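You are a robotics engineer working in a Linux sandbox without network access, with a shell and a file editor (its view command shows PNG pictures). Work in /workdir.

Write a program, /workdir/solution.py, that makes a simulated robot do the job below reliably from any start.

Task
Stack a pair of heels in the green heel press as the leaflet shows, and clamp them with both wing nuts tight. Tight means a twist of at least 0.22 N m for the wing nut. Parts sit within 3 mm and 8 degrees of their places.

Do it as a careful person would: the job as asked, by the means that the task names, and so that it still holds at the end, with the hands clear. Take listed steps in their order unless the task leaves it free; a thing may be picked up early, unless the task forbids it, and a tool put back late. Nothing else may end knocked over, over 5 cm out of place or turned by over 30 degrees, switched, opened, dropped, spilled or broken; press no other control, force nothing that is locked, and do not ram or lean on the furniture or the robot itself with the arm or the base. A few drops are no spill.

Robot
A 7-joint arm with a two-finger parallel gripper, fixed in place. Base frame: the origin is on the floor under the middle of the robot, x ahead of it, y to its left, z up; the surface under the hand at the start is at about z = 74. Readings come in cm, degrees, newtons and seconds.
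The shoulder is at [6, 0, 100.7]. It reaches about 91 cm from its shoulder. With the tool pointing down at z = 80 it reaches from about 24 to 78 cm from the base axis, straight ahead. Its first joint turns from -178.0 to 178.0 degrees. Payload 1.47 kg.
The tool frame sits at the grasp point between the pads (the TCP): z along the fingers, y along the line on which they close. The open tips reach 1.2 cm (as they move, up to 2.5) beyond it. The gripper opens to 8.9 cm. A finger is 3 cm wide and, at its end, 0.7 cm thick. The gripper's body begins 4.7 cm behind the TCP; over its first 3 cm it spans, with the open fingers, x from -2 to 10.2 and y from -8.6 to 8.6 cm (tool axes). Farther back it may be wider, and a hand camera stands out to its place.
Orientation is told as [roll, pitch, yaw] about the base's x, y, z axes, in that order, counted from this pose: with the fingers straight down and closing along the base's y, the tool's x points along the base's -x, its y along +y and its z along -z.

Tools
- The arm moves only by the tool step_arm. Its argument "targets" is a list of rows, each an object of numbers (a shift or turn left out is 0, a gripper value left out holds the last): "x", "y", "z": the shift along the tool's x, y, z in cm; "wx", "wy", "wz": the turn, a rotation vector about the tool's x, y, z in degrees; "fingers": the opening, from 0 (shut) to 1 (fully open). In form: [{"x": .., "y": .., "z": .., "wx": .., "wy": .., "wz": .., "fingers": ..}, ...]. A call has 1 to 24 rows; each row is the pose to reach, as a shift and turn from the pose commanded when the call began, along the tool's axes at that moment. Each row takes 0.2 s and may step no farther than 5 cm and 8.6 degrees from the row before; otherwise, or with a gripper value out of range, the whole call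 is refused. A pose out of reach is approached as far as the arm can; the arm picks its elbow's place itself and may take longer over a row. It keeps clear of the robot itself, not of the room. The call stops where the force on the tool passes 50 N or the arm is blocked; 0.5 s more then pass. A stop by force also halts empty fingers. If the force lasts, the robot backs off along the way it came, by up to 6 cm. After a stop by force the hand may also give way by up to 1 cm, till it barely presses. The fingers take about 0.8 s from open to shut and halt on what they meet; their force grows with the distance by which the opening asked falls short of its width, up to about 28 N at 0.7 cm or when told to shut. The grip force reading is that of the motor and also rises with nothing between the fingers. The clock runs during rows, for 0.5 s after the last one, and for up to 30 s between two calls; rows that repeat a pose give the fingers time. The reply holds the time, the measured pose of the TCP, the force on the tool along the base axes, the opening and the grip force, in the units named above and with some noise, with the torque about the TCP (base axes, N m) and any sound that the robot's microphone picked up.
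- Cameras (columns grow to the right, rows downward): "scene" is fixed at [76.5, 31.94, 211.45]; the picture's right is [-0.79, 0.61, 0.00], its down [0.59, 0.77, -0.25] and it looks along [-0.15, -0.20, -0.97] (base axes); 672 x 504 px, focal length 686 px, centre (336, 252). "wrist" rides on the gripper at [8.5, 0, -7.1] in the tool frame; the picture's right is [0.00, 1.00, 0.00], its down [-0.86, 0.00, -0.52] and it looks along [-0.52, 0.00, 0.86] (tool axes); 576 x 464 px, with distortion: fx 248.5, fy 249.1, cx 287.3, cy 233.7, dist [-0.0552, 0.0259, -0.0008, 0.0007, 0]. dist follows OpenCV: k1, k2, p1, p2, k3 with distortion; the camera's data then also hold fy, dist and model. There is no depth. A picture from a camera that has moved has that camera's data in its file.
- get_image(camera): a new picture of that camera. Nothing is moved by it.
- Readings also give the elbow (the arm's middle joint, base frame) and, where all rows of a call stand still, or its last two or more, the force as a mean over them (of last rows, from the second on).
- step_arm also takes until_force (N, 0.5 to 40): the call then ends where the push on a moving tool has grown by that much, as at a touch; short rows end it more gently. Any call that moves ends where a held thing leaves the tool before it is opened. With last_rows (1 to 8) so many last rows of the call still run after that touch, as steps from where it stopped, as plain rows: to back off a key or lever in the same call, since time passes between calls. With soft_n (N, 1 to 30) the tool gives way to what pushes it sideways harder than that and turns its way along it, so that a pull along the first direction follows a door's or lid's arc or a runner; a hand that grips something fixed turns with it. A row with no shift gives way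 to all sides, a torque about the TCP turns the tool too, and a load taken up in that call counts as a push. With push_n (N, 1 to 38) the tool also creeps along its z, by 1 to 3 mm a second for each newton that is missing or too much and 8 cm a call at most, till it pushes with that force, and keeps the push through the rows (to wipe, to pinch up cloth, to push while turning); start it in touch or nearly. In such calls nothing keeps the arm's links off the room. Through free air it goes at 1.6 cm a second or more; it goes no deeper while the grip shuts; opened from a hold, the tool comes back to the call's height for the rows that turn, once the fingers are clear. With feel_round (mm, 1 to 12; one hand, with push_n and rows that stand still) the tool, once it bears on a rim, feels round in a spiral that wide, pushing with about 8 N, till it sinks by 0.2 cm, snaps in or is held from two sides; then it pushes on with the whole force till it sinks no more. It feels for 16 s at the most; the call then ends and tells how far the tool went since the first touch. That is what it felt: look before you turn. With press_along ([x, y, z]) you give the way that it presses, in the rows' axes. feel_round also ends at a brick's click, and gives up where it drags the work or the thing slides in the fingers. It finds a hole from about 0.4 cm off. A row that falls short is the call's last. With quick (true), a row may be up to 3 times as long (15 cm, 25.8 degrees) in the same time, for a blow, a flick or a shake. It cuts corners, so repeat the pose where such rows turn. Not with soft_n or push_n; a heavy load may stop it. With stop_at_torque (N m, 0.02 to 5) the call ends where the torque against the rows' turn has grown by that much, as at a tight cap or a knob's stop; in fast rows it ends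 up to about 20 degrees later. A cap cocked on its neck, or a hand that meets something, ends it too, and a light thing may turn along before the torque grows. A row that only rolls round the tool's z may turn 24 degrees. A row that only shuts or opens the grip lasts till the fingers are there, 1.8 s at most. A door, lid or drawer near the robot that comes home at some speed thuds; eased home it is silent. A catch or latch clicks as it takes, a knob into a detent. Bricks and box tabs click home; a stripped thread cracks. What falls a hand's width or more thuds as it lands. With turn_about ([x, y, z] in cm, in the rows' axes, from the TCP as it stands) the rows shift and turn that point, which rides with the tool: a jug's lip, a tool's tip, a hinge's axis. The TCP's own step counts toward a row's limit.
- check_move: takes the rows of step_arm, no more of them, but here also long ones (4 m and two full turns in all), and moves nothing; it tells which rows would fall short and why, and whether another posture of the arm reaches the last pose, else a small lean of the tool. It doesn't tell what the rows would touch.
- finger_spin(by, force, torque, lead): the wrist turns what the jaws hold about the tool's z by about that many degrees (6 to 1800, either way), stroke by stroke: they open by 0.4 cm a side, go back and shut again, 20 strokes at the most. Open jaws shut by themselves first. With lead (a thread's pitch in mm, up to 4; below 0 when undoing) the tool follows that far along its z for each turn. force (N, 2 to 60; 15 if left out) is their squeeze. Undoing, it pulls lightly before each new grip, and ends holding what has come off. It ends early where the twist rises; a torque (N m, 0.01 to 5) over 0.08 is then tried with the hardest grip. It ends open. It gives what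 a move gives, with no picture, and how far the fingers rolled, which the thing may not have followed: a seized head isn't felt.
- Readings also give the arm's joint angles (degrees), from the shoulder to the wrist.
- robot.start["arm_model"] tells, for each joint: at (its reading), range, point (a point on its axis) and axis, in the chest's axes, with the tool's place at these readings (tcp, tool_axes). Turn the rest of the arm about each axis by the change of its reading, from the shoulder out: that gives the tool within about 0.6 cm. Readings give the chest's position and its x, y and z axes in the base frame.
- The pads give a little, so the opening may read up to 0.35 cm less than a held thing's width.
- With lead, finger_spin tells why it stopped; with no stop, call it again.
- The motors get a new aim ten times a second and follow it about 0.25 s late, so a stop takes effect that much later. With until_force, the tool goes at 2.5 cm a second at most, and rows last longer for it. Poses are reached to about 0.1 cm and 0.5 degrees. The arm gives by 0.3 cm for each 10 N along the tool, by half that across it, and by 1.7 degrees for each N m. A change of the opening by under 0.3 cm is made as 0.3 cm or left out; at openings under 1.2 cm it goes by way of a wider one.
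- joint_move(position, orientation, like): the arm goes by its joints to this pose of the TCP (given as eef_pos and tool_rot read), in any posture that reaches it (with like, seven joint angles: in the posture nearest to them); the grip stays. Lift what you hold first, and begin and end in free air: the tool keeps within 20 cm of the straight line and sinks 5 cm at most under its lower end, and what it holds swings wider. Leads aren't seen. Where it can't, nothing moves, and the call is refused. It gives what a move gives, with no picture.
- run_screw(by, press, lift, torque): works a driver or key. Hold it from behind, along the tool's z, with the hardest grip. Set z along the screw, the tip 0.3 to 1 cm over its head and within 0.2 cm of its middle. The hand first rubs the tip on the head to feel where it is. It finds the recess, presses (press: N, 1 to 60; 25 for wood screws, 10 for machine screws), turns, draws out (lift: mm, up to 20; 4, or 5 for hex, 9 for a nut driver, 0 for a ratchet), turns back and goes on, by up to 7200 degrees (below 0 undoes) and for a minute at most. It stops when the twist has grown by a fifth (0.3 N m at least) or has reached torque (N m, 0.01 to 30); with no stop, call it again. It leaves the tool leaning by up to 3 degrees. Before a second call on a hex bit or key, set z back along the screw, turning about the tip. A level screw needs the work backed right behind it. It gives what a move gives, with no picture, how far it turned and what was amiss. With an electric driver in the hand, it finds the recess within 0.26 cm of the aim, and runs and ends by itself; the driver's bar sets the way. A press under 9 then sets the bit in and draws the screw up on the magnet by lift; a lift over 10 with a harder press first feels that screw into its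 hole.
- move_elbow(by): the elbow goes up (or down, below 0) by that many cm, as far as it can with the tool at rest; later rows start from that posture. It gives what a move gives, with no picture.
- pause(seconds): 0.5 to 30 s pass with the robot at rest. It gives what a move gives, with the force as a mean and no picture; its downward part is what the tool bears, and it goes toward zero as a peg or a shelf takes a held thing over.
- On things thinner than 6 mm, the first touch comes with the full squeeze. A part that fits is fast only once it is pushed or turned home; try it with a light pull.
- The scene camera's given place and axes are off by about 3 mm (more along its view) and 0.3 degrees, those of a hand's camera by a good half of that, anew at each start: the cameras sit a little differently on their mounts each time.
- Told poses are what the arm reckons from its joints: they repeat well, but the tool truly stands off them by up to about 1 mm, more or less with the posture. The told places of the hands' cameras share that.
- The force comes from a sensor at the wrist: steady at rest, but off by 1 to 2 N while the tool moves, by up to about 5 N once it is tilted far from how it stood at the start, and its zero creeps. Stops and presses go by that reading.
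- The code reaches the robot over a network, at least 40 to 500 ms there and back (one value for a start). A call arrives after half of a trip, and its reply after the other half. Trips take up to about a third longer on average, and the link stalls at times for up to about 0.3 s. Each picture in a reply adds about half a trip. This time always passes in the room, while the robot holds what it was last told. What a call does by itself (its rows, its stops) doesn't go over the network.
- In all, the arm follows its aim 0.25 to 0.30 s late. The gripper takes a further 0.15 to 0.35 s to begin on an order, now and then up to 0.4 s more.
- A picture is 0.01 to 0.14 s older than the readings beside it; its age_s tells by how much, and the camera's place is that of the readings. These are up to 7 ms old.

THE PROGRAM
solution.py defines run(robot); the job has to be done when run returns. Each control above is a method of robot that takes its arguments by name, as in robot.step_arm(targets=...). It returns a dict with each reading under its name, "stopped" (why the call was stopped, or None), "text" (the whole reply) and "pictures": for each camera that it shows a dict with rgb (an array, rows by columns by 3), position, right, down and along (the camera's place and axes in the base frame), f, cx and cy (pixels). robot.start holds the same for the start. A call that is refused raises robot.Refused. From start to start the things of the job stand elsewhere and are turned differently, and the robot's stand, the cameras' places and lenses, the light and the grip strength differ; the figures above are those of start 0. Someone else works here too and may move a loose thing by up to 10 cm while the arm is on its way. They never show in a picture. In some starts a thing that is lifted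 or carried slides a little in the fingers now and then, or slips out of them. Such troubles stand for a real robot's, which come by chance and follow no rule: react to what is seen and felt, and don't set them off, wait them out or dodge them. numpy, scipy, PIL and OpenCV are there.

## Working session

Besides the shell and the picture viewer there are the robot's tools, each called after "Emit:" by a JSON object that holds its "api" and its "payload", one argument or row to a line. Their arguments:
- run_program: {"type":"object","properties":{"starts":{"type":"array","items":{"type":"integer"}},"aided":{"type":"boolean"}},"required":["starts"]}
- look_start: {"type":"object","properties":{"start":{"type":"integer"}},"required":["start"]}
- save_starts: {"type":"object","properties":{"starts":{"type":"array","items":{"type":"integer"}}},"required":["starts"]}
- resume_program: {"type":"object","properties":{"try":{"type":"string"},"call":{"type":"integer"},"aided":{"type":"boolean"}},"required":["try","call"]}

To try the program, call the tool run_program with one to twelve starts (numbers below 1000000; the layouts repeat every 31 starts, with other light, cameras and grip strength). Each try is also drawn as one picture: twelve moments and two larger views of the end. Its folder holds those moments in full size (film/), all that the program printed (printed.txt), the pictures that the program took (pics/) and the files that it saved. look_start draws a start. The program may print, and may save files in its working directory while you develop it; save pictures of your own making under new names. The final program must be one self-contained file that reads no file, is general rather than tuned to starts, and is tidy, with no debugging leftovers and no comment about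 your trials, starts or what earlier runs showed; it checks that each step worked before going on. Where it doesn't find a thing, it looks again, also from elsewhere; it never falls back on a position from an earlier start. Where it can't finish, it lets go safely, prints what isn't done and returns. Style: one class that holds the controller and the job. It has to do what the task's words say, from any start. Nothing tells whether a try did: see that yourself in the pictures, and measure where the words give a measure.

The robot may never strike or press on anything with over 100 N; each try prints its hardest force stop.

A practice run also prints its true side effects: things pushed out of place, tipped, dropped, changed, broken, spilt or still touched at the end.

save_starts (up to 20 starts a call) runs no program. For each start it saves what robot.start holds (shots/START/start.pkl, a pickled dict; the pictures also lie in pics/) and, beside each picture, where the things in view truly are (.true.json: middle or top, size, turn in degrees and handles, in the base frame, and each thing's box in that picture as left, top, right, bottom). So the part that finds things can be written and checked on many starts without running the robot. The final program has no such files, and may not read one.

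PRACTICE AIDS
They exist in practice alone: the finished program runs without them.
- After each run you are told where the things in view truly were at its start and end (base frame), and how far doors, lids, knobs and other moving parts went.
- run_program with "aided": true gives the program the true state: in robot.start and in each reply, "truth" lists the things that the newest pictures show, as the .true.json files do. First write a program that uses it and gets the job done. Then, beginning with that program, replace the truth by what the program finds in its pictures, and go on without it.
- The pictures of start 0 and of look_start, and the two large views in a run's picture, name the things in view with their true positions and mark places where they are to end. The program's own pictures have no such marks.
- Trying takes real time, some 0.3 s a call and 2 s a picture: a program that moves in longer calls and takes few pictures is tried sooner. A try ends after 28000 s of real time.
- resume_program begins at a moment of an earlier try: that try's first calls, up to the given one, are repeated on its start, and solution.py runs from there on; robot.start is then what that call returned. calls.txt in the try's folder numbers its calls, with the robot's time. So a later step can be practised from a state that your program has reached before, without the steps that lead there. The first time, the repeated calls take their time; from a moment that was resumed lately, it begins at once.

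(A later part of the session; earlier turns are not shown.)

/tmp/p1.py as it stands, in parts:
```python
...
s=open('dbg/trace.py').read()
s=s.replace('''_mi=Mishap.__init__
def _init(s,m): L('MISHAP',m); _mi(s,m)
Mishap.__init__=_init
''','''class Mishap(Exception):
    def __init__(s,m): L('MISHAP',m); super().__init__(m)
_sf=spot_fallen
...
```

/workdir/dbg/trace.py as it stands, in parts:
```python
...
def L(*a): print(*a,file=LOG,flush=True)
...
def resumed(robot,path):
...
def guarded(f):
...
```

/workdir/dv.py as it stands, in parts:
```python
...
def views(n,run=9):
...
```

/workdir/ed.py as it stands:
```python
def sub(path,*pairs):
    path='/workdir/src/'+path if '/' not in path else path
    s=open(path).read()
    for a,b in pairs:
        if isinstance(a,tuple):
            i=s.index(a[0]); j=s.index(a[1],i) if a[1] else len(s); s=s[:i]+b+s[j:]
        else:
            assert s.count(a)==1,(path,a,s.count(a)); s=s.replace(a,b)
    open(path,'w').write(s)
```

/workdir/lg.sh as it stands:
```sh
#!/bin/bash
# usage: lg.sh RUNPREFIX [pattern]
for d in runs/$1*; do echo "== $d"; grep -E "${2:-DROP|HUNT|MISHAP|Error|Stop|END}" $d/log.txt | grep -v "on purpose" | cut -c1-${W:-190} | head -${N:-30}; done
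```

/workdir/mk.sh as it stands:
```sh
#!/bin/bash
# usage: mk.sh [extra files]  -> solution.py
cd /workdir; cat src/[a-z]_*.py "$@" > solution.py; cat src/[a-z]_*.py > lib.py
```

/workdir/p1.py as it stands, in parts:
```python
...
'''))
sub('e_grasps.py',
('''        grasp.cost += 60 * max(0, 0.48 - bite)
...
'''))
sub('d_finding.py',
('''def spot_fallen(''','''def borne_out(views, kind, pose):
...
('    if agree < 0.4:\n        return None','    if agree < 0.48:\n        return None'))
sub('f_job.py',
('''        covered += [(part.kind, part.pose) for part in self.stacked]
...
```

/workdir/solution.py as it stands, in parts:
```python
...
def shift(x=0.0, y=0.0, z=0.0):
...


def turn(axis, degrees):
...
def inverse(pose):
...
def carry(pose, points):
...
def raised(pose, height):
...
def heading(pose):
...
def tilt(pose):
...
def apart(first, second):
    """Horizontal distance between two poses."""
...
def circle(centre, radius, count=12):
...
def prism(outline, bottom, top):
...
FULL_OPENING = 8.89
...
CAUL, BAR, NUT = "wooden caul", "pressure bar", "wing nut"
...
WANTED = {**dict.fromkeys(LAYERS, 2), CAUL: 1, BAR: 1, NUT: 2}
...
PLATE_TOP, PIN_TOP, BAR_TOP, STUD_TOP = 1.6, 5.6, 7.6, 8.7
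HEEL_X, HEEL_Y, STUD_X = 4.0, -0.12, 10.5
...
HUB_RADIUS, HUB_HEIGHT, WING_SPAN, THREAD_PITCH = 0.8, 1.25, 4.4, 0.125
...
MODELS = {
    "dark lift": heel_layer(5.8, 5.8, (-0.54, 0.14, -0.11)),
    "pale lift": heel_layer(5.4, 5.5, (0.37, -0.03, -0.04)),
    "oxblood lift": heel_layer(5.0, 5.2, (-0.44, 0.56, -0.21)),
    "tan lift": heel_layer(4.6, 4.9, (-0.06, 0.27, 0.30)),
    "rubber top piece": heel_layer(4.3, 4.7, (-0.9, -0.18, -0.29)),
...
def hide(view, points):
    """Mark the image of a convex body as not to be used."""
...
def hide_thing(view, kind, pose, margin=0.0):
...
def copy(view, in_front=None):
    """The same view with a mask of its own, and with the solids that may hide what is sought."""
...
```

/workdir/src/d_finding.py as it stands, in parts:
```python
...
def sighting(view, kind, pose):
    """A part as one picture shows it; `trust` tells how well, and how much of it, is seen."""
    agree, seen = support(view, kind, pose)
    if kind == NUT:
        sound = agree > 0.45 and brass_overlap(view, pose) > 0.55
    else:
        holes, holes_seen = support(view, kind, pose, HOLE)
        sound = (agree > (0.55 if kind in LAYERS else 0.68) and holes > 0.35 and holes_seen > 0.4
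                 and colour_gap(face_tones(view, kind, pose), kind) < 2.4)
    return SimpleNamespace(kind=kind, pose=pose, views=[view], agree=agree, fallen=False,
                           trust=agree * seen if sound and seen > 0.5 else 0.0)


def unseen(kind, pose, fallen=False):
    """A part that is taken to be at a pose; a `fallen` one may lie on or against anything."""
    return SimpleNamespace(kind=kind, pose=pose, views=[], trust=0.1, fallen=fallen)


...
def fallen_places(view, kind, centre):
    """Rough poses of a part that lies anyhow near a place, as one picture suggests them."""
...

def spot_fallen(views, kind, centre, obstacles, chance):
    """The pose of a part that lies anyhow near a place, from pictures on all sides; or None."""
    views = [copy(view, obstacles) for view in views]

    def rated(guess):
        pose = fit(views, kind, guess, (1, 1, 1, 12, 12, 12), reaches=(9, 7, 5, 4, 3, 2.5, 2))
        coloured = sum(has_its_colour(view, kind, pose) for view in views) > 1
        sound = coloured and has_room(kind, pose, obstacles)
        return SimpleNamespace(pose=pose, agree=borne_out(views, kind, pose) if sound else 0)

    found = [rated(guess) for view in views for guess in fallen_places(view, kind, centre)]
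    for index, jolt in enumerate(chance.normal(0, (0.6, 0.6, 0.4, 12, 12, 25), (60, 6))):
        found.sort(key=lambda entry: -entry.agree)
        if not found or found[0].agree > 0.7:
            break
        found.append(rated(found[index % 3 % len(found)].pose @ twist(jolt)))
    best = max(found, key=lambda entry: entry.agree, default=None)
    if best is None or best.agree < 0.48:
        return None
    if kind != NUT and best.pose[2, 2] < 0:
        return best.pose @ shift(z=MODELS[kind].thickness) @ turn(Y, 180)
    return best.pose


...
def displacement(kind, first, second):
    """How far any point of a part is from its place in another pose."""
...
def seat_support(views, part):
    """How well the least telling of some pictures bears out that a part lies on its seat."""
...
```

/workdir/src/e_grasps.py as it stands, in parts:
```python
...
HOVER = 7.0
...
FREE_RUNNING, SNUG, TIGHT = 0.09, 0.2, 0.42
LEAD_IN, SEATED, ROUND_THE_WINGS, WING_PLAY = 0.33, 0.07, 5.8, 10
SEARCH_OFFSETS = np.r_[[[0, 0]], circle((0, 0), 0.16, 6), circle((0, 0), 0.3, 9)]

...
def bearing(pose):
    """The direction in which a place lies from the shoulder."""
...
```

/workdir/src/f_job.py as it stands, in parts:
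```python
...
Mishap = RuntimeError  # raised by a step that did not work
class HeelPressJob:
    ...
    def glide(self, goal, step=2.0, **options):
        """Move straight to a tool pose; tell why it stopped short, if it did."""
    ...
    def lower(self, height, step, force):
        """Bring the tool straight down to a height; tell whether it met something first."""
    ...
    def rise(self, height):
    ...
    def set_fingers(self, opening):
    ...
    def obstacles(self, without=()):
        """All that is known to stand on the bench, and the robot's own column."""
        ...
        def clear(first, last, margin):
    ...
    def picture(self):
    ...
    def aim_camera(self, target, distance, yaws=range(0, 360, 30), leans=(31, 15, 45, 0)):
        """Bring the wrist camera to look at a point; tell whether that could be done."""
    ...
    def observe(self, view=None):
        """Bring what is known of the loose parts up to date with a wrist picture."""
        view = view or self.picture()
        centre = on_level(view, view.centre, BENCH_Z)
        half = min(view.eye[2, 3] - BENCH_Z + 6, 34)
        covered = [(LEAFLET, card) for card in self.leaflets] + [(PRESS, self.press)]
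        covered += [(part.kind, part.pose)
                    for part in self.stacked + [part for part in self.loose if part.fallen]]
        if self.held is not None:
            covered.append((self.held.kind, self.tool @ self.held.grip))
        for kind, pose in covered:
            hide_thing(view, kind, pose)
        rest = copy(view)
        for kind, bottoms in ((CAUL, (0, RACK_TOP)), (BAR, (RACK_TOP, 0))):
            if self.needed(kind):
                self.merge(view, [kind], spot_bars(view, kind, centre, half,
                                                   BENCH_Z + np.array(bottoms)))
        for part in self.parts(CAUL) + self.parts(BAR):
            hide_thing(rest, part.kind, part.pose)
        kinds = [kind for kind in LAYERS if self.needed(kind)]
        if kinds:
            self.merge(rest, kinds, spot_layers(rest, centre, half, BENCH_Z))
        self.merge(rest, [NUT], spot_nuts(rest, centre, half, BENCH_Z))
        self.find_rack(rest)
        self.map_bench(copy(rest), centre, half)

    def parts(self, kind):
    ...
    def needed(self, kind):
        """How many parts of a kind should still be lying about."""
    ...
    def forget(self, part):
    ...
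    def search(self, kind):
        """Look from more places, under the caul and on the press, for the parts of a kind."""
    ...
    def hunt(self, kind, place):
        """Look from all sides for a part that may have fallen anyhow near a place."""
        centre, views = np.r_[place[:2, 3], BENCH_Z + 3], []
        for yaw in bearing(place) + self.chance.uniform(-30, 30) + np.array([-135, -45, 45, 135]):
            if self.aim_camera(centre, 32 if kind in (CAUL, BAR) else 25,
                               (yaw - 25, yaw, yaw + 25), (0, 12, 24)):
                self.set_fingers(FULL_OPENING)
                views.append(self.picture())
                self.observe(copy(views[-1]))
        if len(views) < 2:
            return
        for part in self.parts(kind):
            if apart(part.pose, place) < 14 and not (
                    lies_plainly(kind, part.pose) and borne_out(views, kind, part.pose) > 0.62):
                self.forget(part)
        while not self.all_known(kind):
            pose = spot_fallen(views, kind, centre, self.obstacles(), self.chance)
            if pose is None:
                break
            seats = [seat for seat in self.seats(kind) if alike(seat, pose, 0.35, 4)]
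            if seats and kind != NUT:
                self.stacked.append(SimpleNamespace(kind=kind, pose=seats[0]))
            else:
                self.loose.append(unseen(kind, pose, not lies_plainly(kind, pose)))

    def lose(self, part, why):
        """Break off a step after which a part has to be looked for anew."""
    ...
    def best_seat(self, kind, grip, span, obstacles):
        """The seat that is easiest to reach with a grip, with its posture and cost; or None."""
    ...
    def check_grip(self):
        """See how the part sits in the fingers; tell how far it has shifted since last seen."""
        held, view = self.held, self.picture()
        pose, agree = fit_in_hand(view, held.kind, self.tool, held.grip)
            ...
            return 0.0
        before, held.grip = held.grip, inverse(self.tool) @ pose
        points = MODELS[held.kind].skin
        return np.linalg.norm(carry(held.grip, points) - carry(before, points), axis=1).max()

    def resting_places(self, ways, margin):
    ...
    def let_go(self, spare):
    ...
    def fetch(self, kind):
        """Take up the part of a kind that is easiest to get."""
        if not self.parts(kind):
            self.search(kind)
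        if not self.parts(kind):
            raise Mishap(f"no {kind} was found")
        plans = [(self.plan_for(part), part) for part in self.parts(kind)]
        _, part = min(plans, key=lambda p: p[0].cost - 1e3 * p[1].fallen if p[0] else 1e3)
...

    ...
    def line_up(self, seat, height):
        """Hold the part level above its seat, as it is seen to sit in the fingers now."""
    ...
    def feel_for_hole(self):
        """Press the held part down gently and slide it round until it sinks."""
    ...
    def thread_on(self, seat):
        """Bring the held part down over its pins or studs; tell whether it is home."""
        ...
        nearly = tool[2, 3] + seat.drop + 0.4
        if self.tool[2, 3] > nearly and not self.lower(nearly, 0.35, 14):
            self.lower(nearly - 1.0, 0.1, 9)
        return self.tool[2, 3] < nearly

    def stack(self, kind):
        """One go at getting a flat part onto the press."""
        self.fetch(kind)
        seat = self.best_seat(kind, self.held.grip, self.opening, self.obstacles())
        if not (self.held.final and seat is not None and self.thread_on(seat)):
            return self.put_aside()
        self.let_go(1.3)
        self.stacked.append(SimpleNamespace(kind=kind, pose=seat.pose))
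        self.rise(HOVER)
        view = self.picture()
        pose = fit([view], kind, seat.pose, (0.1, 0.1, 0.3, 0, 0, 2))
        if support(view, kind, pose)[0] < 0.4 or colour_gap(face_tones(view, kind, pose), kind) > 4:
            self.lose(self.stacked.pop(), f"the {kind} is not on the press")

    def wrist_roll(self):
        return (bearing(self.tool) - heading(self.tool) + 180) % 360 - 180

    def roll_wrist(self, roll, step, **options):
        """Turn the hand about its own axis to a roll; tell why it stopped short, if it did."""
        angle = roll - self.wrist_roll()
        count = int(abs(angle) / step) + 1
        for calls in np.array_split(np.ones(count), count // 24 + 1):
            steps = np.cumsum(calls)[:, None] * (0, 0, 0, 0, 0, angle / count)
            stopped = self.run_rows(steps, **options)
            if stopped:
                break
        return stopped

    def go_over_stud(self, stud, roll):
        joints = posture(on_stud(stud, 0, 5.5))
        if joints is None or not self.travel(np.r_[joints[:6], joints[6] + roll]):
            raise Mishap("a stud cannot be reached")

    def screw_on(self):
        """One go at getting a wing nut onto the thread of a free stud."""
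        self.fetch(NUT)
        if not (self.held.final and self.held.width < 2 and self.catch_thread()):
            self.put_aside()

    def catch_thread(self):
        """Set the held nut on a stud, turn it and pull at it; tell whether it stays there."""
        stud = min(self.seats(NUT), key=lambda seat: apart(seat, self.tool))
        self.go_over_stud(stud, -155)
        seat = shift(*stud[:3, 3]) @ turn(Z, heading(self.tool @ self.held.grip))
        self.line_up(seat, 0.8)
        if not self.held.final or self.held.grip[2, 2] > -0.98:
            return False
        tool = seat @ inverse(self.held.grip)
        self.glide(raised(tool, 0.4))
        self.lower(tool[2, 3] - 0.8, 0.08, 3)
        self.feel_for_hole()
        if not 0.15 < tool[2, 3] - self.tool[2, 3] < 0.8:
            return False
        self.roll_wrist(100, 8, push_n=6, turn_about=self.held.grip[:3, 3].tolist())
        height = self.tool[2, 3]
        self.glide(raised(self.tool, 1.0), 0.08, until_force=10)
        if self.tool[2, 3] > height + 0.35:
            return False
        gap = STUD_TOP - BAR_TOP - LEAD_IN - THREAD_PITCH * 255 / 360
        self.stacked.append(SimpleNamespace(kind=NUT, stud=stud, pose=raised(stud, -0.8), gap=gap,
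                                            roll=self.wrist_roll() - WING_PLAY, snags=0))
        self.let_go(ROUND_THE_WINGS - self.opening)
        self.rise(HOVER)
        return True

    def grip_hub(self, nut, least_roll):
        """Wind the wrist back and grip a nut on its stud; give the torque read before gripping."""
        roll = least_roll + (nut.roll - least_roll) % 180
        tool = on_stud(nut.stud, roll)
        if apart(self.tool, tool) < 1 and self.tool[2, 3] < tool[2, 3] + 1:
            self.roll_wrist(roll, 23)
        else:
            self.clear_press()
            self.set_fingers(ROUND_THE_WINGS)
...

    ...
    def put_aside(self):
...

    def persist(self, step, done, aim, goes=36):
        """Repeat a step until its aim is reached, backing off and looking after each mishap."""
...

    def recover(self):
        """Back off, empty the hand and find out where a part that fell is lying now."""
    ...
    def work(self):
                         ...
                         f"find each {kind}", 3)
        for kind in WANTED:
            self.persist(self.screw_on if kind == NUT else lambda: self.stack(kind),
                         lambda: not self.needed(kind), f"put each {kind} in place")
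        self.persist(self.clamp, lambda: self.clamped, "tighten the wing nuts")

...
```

```bash
cd /workdir && python3 - <<'E'
from ed import sub
sub('f_job.py',
('''            hide_thing(view, kind, pose)
        rest = copy(view)
''','''            hide_thing(view, kind, pose)
        for x in [] if self.needed(BAR) else (-STUD_X, STUD_X):
            hide(view, carry(self.press, prism(circle((x, 0), 2.8), BAR_TOP, STUD_TOP + 2.5)))
        rest = copy(view)
'''),
('''            pose = spot_fallen(views, kind, centre, self.obstacles(), self.chance)
''','''            pose = spot_fallen(views, kind, centre, self.seats(kind), self.obstacles(), self.chance)
'''),
('''        before, held.grip = held.grip, inverse(self.tool) @ pose
        points = MODELS[held.kind].skin
        return np.linalg.norm(carry(held.grip, points) - carry(before, points), axis=1).max()
''','''        before, held.grip = held.grip, inverse(self.tool) @ pose
        return displacement(held.kind, before, held.grip)
'''),
('''        if self.tool[2, 3] > nearly and not self.lower(nearly, 0.35, 14):
''','''        if self.tool[2, 3] < nearly or not self.lower(nearly, 0.35, 14):
'''),
(('    def stack(self, kind):','    def wrist_roll('),'''    def stack(self, kind):
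        """One go at getting a flat part onto the press."""
        self.fetch(kind)
        seat = self.best_seat(kind, self.held.grip, self.opening, self.obstacles())
        if self.held.final and seat is not None and self.thread_on(seat):
            self.let_go(1.3)
            self.stacked.append(SimpleNamespace(kind=kind, pose=seat.pose))
            self.rise(HOVER)
            return self.check_seated(self.stacked[-1], [self.picture()])
        blocked = self.held.final and seat is not None and apart(self.tool, self.press) < 9
        self.put_aside()
        for part in self.uppermost() if blocked else []:
            self.check_seated(part, [])

    def uppermost(self):
        """The stacked parts on which nothing lies."""
        return [part for index, part in enumerate(self.stacked)
                if all(apart(part.pose, later.pose) > 5 for later in self.stacked[index + 1:])]

    def check_seated(self, part, views):
        """Make sure that a stacked part lies on its seat; in doubt, look from the far side too."""
        for _ in range(2 - len(views)):
            if not views or seat_support(views, part) < 0.7:
                yaws = heading(self.tool) + np.arange(120, 241, 30)
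                if self.aim_camera(part.pose[:3, 3], 22, yaws, (0, 12)):
                    self.set_fingers(FULL_OPENING)
                    views.append(self.picture())
        if views and seat_support(views, part) < 0.45:
            self.stacked = [other for other in self.stacked if other is not part]
            self.lose(part, f"the {part.kind} does not lie on its seat")

'''),
(('    def screw_on(self):','    def grip_hub('),'''    def screw_on(self):
        """One go at getting a wing nut onto the thread of a free stud."""
        for part, stud in product(self.parts(NUT), self.seats(NUT)):
            if np.linalg.norm((part.pose - stud)[:3, 3]) < 0.9 and tilt(part.pose) < 12:
                self.take_on_stud(part, stud)
                self.catch_thread(stud, FIRST_TURN / 2)
                break
        else:
            self.fetch(NUT)
            stud = min(self.seats(NUT), key=lambda seat: apart(seat, self.tool))
            if self.held.final and self.held.width < 2 and self.set_on_stud(stud):
                self.catch_thread(stud, 0)
        self.put_aside()

    def take_on_stud(self, part, stud):
        """Grip a nut that was left standing on a stud."""
        self.forget(part)
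        self.falls[NUT] = part.pose
        self.grip_hub(SimpleNamespace(stud=stud, roll=bearing(stud) - heading(part.pose)), -155)
        self.falls.clear()
        self.held = SimpleNamespace(kind=NUT, width=self.opening, final=True,
                                    grip=inverse(self.tool) @ part.pose)

    def set_on_stud(self, stud):
        """Set the held nut on the tip of a stud; tell whether it bears there."""
        self.go_over_stud(stud, -155)
        seat = shift(*stud[:3, 3]) @ turn(Z, heading(self.tool @ self.held.grip))
        self.line_up(seat, 0.8)
        if not self.held.final or self.held.grip[2, 2] > -0.98:
            return False
        tool = seat @ inverse(self.held.grip)
        self.glide(raised(tool, 0.4))
        self.lower(tool[2, 3] - 0.8, 0.08, 3)
        self.feel_for_hole()
        return self.tool[2, 3] > tool[2, 3] - 0.9

    def catch_thread(self, stud, turned):
        """Turn the held nut, which was `turned` before; let go of it if it withstands a pull."""
        start = self.wrist_roll()
        self.roll_wrist(min(start + FIRST_TURN, 150), 8, push_n=6,
                        turn_about=self.held.grip[:3, 3].tolist())
        turned += self.wrist_roll() - start
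        height = self.tool[2, 3]
        self.glide(raised(self.tool, 1.0), 0.08, until_force=10)
        if self.tool[2, 3] < height + 0.35:
            self.stacked.append(SimpleNamespace(
                kind=NUT, stud=stud, pose=raised(stud, -0.8), roll=self.wrist_roll() - WING_PLAY,
                gap=STUD_TOP - BAR_TOP - LEAD_IN - THREAD_PITCH * turned / 360, snags=0))
            self.let_go(ROUND_THE_WINGS - self.opening)
            self.rise(HOVER)

'''),
('''    def persist(self, step, done, aim, goes=36):''','''    def mount_next(self):
        kind = next(kind for kind in WANTED if self.needed(kind))
        if kind == NUT:
            self.screw_on()
        else:
            self.stack(kind)

    def persist(self, step, done, aim, goes=24):'''),
('''        for kind in WANTED:
            self.persist(self.screw_on if kind == NUT else lambda: self.stack(kind),
                         lambda: not self.needed(kind), f"put each {kind} in place")
''','''        for count in range(sum(WANTED.values())):
            self.persist(self.mount_next, lambda: len(self.stacked) > count, "mount the next part")
'''))
sub('e_grasps.py',('''LEAD_IN, SEATED, ROUND_THE_WINGS, WING_PLAY = 0.33, 0.07, 5.8, 10
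''','''LEAD_IN, SEATED, ROUND_THE_WINGS = 0.33, 0.07, 5.8
FIRST_TURN, WING_PLAY = 255, 10
'''))
sub('d_finding.py',
('''def spot_fallen(views, kind, centre, obstacles, chance):''','''def spot_fallen(views, kind, centre, seats, obstacles, chance):'''),
('''    found = [rated(guess) for view in views for guess in fallen_places(view, kind, centre)]
''','''    if kind == NUT:
        seats = [raised(seat, -0.3) @ turn(Z, yaw) for seat in seats for yaw in range(0, 180, 30)]
    guesses = seats + [guess for view in views for guess in fallen_places(view, kind, centre)]
    found = [rated(guess) for guess in guesses]
'''),
('''    return SimpleNamespace(kind=kind, pose=pose, views=[], trust=0.1, fallen=fallen)''','''    return SimpleNamespace(kind=kind, pose=pose, views=[], fallen=fallen,
                           trust=0.5 if fallen else 0.1)'''))
E
./mk.sh && python3 t31.py; awk 'length>100' solution.py; grep -c REFUSED runs/049_start205/log.txt runs/049_start207/log.txt; ls runs/049_start205/state* runs/049_start207/state* | xargs -n1 basename | tr '\n' ' '; sed -n 474,478p runs/049_start207/calls.txt | cut -c1-150
```

```text
unused fn __init__
runs/049_start205/log.txt:0
runs/049_start207/log.txt:2
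state0020.pkl state0041.pkl state0064.pkl state0086.pkl state0103.pkl state0126.pkl state0149.pkl state0172.pkl state0193.pkl state0219.pkl state0240.pkl state0263.pkl state0285.pkl state0312.pkl state0336.pkl state0361.pkl state0385.pkl state0410.pkl state0435.pkl state0462.pkl state0486.pkl state0507.pkl state0527.pkl state0546.pkl state0570.pkl state0588.pkl state0610.pkl state0632.pkl state0019.pkl state0043.pkl state0061.pkl state0085.pkl state0108.pkl state0129.pkl state0152.pkl state0176.pkl state0198.pkl state0221.pkl state0244.pkl state0263.pkl state0282.pkl state0302.pkl state0330.pkl state0349.pkl state0372.pkl state0395.pkl state0413.pkl state0435.pkl state0456.pkl state0490.pkl state0494.pkl state0498.pkl state0504.pkl state0511.pkl state0518.pkl state0524.pkl state0531.pkl state0536.pkl state0541.pkl state0547.pkl state0554.pkl state0559.pkl state0564.pkl state0572.pkl state0579.pkl state0588.pkl state0595.pkl state0603.pkl state0605.pkl state0607.pkl state0609.pkl state0618.pkl state0625.pkl state0632.pkl state0653.pkl state0657.pkl state0663.pkl state0670.pkl state0674.pkl state0737.pkl 474 948.3 s step_arm
475 950.2 s step_arm
476 950.5 s get_image
477 957.4 s joint_move
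478 959.2 s step_arm
```

```bash
cd /workdir && python3 - <<'E'
from ed import sub
sub('f_job.py',
('''        if not self.parts(kind):
            self.search(kind)
        if not self.parts(kind):
            raise Mishap(f"no {kind} was found")
        plans =''','''        plans ='''),
('''        kind = next(kind for kind in WANTED if self.needed(kind))
        if kind == NUT:
''','''        kind = next(kind for kind in WANTED if self.needed(kind))
        if not self.parts(kind):
            self.search(kind)
        if not self.parts(kind):
            raise Mishap(f"no loose {kind} was found")
        if kind == NUT:
'''))
E
cat > dbg/e30.py <<'E'

def run(robot):
    job=resumed(robot,'/workdir/runs/049_start205/state0263.pkl')
    def go():
        job.check_seated(job.stacked[-1],[job.picture()])
    def rest():
        try: go()
        except Mishap: job.recover()
        for count in range(11):
            job.persist(job.mount_next, lambda: len(job.stacked) > count, "mount")
        job.rise(10)
    guarded(rest); L('END')
E
./mk.sh dbg/trace.py dbg/e30.py; grep -c REFUSED runs/049_start20*/log.txt; grep -m1 "FETCH wing nut" runs/049_start20*/log.txt
```

```text
runs/049_start200/log.txt:0
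runs/049_start201/log.txt:0
runs/049_start202/log.txt:0
runs/049_start203/log.txt:0
runs/049_start204/log.txt:0
runs/049_start205/log.txt:0
runs/049_start206/log.txt:0
runs/049_start207/log.txt:2
runs/049_start208/log.txt:0
runs/049_start209/log.txt:1
runs/049_start200/log.txt:FETCH wing nut at call 341 cpu 56
runs/049_start201/log.txt:FETCH wing nut at call 296 cpu 62
runs/049_start202/log.txt:FETCH wing nut at call 560 cpu 183
runs/049_start203/log.txt:FETCH wing nut at call 349 cpu 56
runs/049_start204/log.txt:FETCH wing nut at call 434 cpu 121
runs/049_start205/log.txt:FETCH wing nut at call 527 cpu 83
runs/049_start206/log.txt:FETCH wing nut at call 310 cpu 40
runs/049_start207/log.txt:FETCH wing nut at call 372 cpu 61
runs/049_start208/log.txt:FETCH wing nut at call 378 cpu 94
runs/049_start209/log.txt:FETCH wing nut at call 309 cpu 48
```

Emit:
{"api": "resume_program", "payload": {
  "try": "049_start205",
  "call": 262
}}

```text
start 205: the program ran to its end; ended at 625 s after 85 calls; force stops 0; side effects: none; picture: runs/050_start205/film.png
truly, at the start (base frame, cm): dark lift middle [56.0, 34.9, 74.4], turned -95.0 degrees; dark lift middle [70.0, -14.9, 74.4], turned -178.0 degrees; pale lift middle [54.4, -13.0, 74.4], turned 105.0 degrees; pale lift middle [67.1, 30.1, 74.4], turned 23.0 degrees; oxblood lift middle [55.3, -21.5, 74.4], turned -90.0 degrees; oxblood lift middle [40.1, 11.8, 74.4], turned 97.0 degrees; tan lift middle [45.0, 19.3, 74.4], turned 175.0 degrees; tan lift middle [34.3, -16.0, 74.4], turned -160.0 degrees; rubber top piece middle [58.2, 21.8, 74.4], turned 69.0 degrees; rubber top piece middle [67.7, 21.9, 74.4], turned -108.0 degrees; wooden caul middle [43.6, -1.9, 74.6], turned -12.0 degrees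; pressure bar middle [75.9, 2.5, 75.6], turned -84.0 degrees; wing nut middle [54.6, 8.2, 74.8], turned 52.0 degrees; wing nut middle [73.0, -24.8, 74.8], turned 86.0 degrees; right toe half middle [49.2, 40.9, 76.2], turned -90.0 degrees
truly, at the end (base frame, cm): dark lift middle [62.0, 6.0, 76.0], turned -90.0 degrees; dark lift middle [62.1, -2.0, 76.0], turned -90.0 degrees; pale lift middle [61.9, -2.0, 76.8], turned -90.0 degrees; pale lift middle [61.9, 6.0, 76.8], turned -90.0 degrees; oxblood lift middle [61.7, 6.0, 77.6], turned -90.0 degrees; oxblood lift middle [61.7, -1.9, 77.6], turned -90.0 degrees; tan lift middle [61.6, -2.0, 78.4], turned -91.0 degrees; tan lift middle [61.6, 6.0, 78.4], turned 90.0 degrees; rubber top piece middle [61.5, 6.0, 79.2], turned -90.0 degrees; rubber top piece middle [61.4, -2.0, 79.2], turned -90.0 degrees; wooden caul middle [61.6, 2.0, 80.2], turned -90.0 degrees; pressure bar middle [75.9, 2.5, 75.6], turned -84.0 degrees; wing nut middle [54.6, 8.2, 74.8], turned 52.0 degrees; wing nut middle [73.0, -24.8, 74.8], turned 86.0 degrees; bar rest middle [72.7, 2.2, 74.6], turned -84.0 degrees; leaflet middle [89.6, 2.0, 87.3], turned -90.0 degrees
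```

```bash
cd /workdir && ./lg.sh 050 'FETCH|grasp|grip|HUNT|MISHAP|feel |set down|SOUND|Error|END'; cat > dbg/e31.py <<'E'

class Leaver(Traced):
    todo=['feel','pull']
    def catch_thread(s,stud,turned):
        if not turned and s.todo:
            if s.todo.pop(0)=='pull': s.roll_wrist(100,8,push_n=6,turn_about=s.held.grip[:3,3].tolist())
            lost=s.held; s.let_go(0.6); s.falls[NUT]=s.tool@lost.grip; raise Mishap('left on the stud on purpose')
        return super().catch_thread(stud,turned)
def run(robot):
    job=resumed(robot,'/workdir/runs/049_start206/state0310.pkl'); job.__class__=Leaver
    def rest():
        for count in range(14):
            job.persist(job.mount_next, lambda: len(job.stacked) > count, "mount")
        job.persist(job.clamp, lambda: job.clamped, "tighten the wing nuts")
        job.rise(10)
    guarded(rest); L('END')
E
./mk.sh dbg/trace.py dbg/e31.py
```

```text
== runs/050_start205
MISHAP the rubber top piece does not lie on its seat
HUNT rubber top piece views 4 (61.34 -2.57 79.45 y-91.3 t20.9) cpu 5  call 281
FETCH rubber top piece at call 281 cpu 16
  grasp rubber top piece (61.34 -2.57 79.45 y-91.3 t20.9) tool y-91 lean 9 span 4.7 open 6.2 cost -3 final True 
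    grip rubber top piece [-0.59  0.02  2.56] up [ 0.15  0.01 -0.99] x [ 0.99 -0.01  0.15] shift 0.27 final True agree 0.76 
    grip rubber top piece [-0.59  0.06  2.55] up [ 0.16  0.01 -0.99] x [ 0.99 -0.01  0.16] shift 0.06 final True agree 0.80 
  feel [-0.09, 0.11, -0.03] dz -0.61 
FETCH rubber top piece at call 303 cpu 19
  grasp rubber top piece (58.41 21.71 74.00 y70.2 t0.0) tool y70 lean 0 span 4.7 open 6.2 cost -10 final True 
    grip rubber top piece [-0.05  0.08  2.43] up [-0.02 -0.   -1.  ] x [ 1.    0.01 -0.02] shift 0.12 final True agree 0.90 
    grip rubber top piece [0.02 0.03 2.45] up [-0.01 -0.01 -1.  ] x [ 1.    0.01 -0.01] shift 0.10 final True agree 0.80 
  feel [0.0, 0.05, -0.59] dz -0.59 stopped in row 3: it sank and bears again, or is held from t
FETCH wooden caul at call 325 cpu 20
  grasp wooden caul (43.57 -1.92 74.05 y168.1 t0.0) tool y-12 lean 0 span 3.6 open 5.1 cost -8 final True 
    grip wooden caul [-1.96  0.07  2.73] up [ 0. -0. -1.] x [-1.   -0.01 -0.  ] shift 0.15 final True agree 0.74 
    grip wooden caul [-1.98 -0.01  2.69] up [ 0.    0.01 -1.  ] x [-1. -0. -0.] shift 0.12 final True agree 0.82 
END
```

Emit:
{"api": "resume_program", "payload": {
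  "try": "049_start206",
  "call": 310
}}

```text
start 206: the program ran to its end; ended at 1561 s after 391 calls; force stops 0; side effects: none; picture: runs/051_start206/film.png
truly, at the start (base frame, cm): dark lift middle [70.3, 18.3, 74.4], turned -93.0 degrees; dark lift middle [36.7, -12.7, 74.4], turned -108.0 degrees; pale lift middle [36.2, 14.8, 74.4], turned 9.0 degrees; pale lift middle [70.7, -5.0, 74.4], turned -149.0 degrees; oxblood lift middle [28.3, 15.6, 74.4], turned -102.0 degrees; oxblood lift middle [71.3, -14.8, 74.4], turned 43.0 degrees; tan lift middle [25.9, -4.4, 74.4], turned 139.0 degrees; tan lift middle [34.7, -3.7, 74.4], turned 170.0 degrees; rubber top piece middle [67.3, 3.8, 74.4], turned -53.0 degrees; rubber top piece middle [32.2, 4.5, 74.4], turned 76.0 degrees; wooden caul middle [53.8, 15.2, 74.6], turned 148.0 degrees; pressure bar middle [50.9, -20.7, 75.6], turned -178.0 degrees; wing nut middle [81.7, -2.8, 74.8], turned -126.0 degrees; wing nut middle [23.7, -12.0, 74.8], turned -65.0 degrees
truly, at the end (base frame, cm): dark lift middle [48.1, -7.0, 76.0], turned -180.0 degrees; dark lift middle [55.9, -7.0, 76.0], turned -180.0 degrees; pale lift middle [56.0, -6.9, 76.8], turned -180.0 degrees; pale lift middle [48.1, -6.9, 76.8], turned -180.0 degrees; oxblood lift middle [48.1, -6.7, 77.6], turned -180.0 degrees; oxblood lift middle [56.0, -6.7, 77.6], turned 180.0 degrees; tan lift middle [48.0, -6.6, 78.4], turned 179.0 degrees; tan lift middle [56.0, -6.6, 78.4], turned 180.0 degrees; rubber top piece middle [56.0, -6.5, 79.2], turned -179.0 degrees; rubber top piece middle [48.0, -6.5, 79.2], turned 179.0 degrees; wooden caul middle [52.0, -6.5, 80.2], turned 180.0 degrees; pressure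 bar middle [52.1, -6.6, 81.2], turned 180.0 degrees; wing nut middle [62.5, -6.5, 82.7], turned -159.0 degrees; wing nut middle [41.5, -6.5, 82.7], turned -112.0 degrees; bar rest middle [50.8, -17.4, 74.6], turned -178.0 degrees; leaflet middle [52.1, -34.2, 87.3], turned 180.0 degrees
Trying again: left on the stud on purpose.
Trying again: left on the stud on purpose.
```

```bash
cd /workdir && N=70 W=150 ./lg.sh 051 'FETCH|HUNT|MISHAP|feel \[|SOUND|Error|END|SETTLE|stroke.*(T0.20|True)|until_force.: 10'; ./mk.sh dbg/trace.py
```

```text
== runs/051_start206
FETCH wing nut at call 310 cpu 1
FETCH wing nut at call 330 cpu 4
  feel [-0.02, 0.0, -0.01] dz -0.02 stopped in row 3: it sank and bears again, or is held from t
HUNT wing nut views 4 (62.41 -6.33 82.26 y162.6 t0.1) cpu 12  call 365
      #373 step (14, {'z': -1.0}) {'until_force': 10} t744 [62.56, -6.29, 84.55] [-0.4, -0.6, 23.3] F[3.6, -0.9, 0.3] T[-0.07, 0.13, 0.03] w1.68 stopp
FETCH wing nut at call 375 cpu 20
FETCH wing nut at call 393 cpu 22
FETCH wing nut at call 417 cpu 26
FETCH wing nut at call 445 cpu 29
  feel [-0.17, 0.18, -0.37] dz -0.37 stopped in row 3: it sank and bears again, or is held from t
HUNT wing nut views 4 (41.37 -6.41 82.18 y89.2 t0.4) cpu 10  call 482
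      #491 step (14, {'z': -1.0}) {'until_force': 10} t991 [41.45, -6.42, 84.44] [-0.4, 0.1, 19.4] F[2.9, -2.1, 0.0] T[-0.14, 0.03, 0.02] w1.68 stoppe
  stroke x62 T0.20 gap 0.050->0.029 False
  stroke x41 T0.20 gap 0.050->0.041 True
  stroke x41 T0.20 gap 0.041->0.039 True
  stroke x62 T0.20 gap 0.029->0.023 True
  stroke x41 T0.42 gap 0.039->0.025 True
  stroke x41 T0.42 gap 0.025->0.025 True
  stroke x62 T0.42 gap 0.004->-0.013 True
  stroke x62 T0.42 gap -0.013->-0.018 True
  stroke x41 T0.42 gap 0.025->0.025 True
END
```

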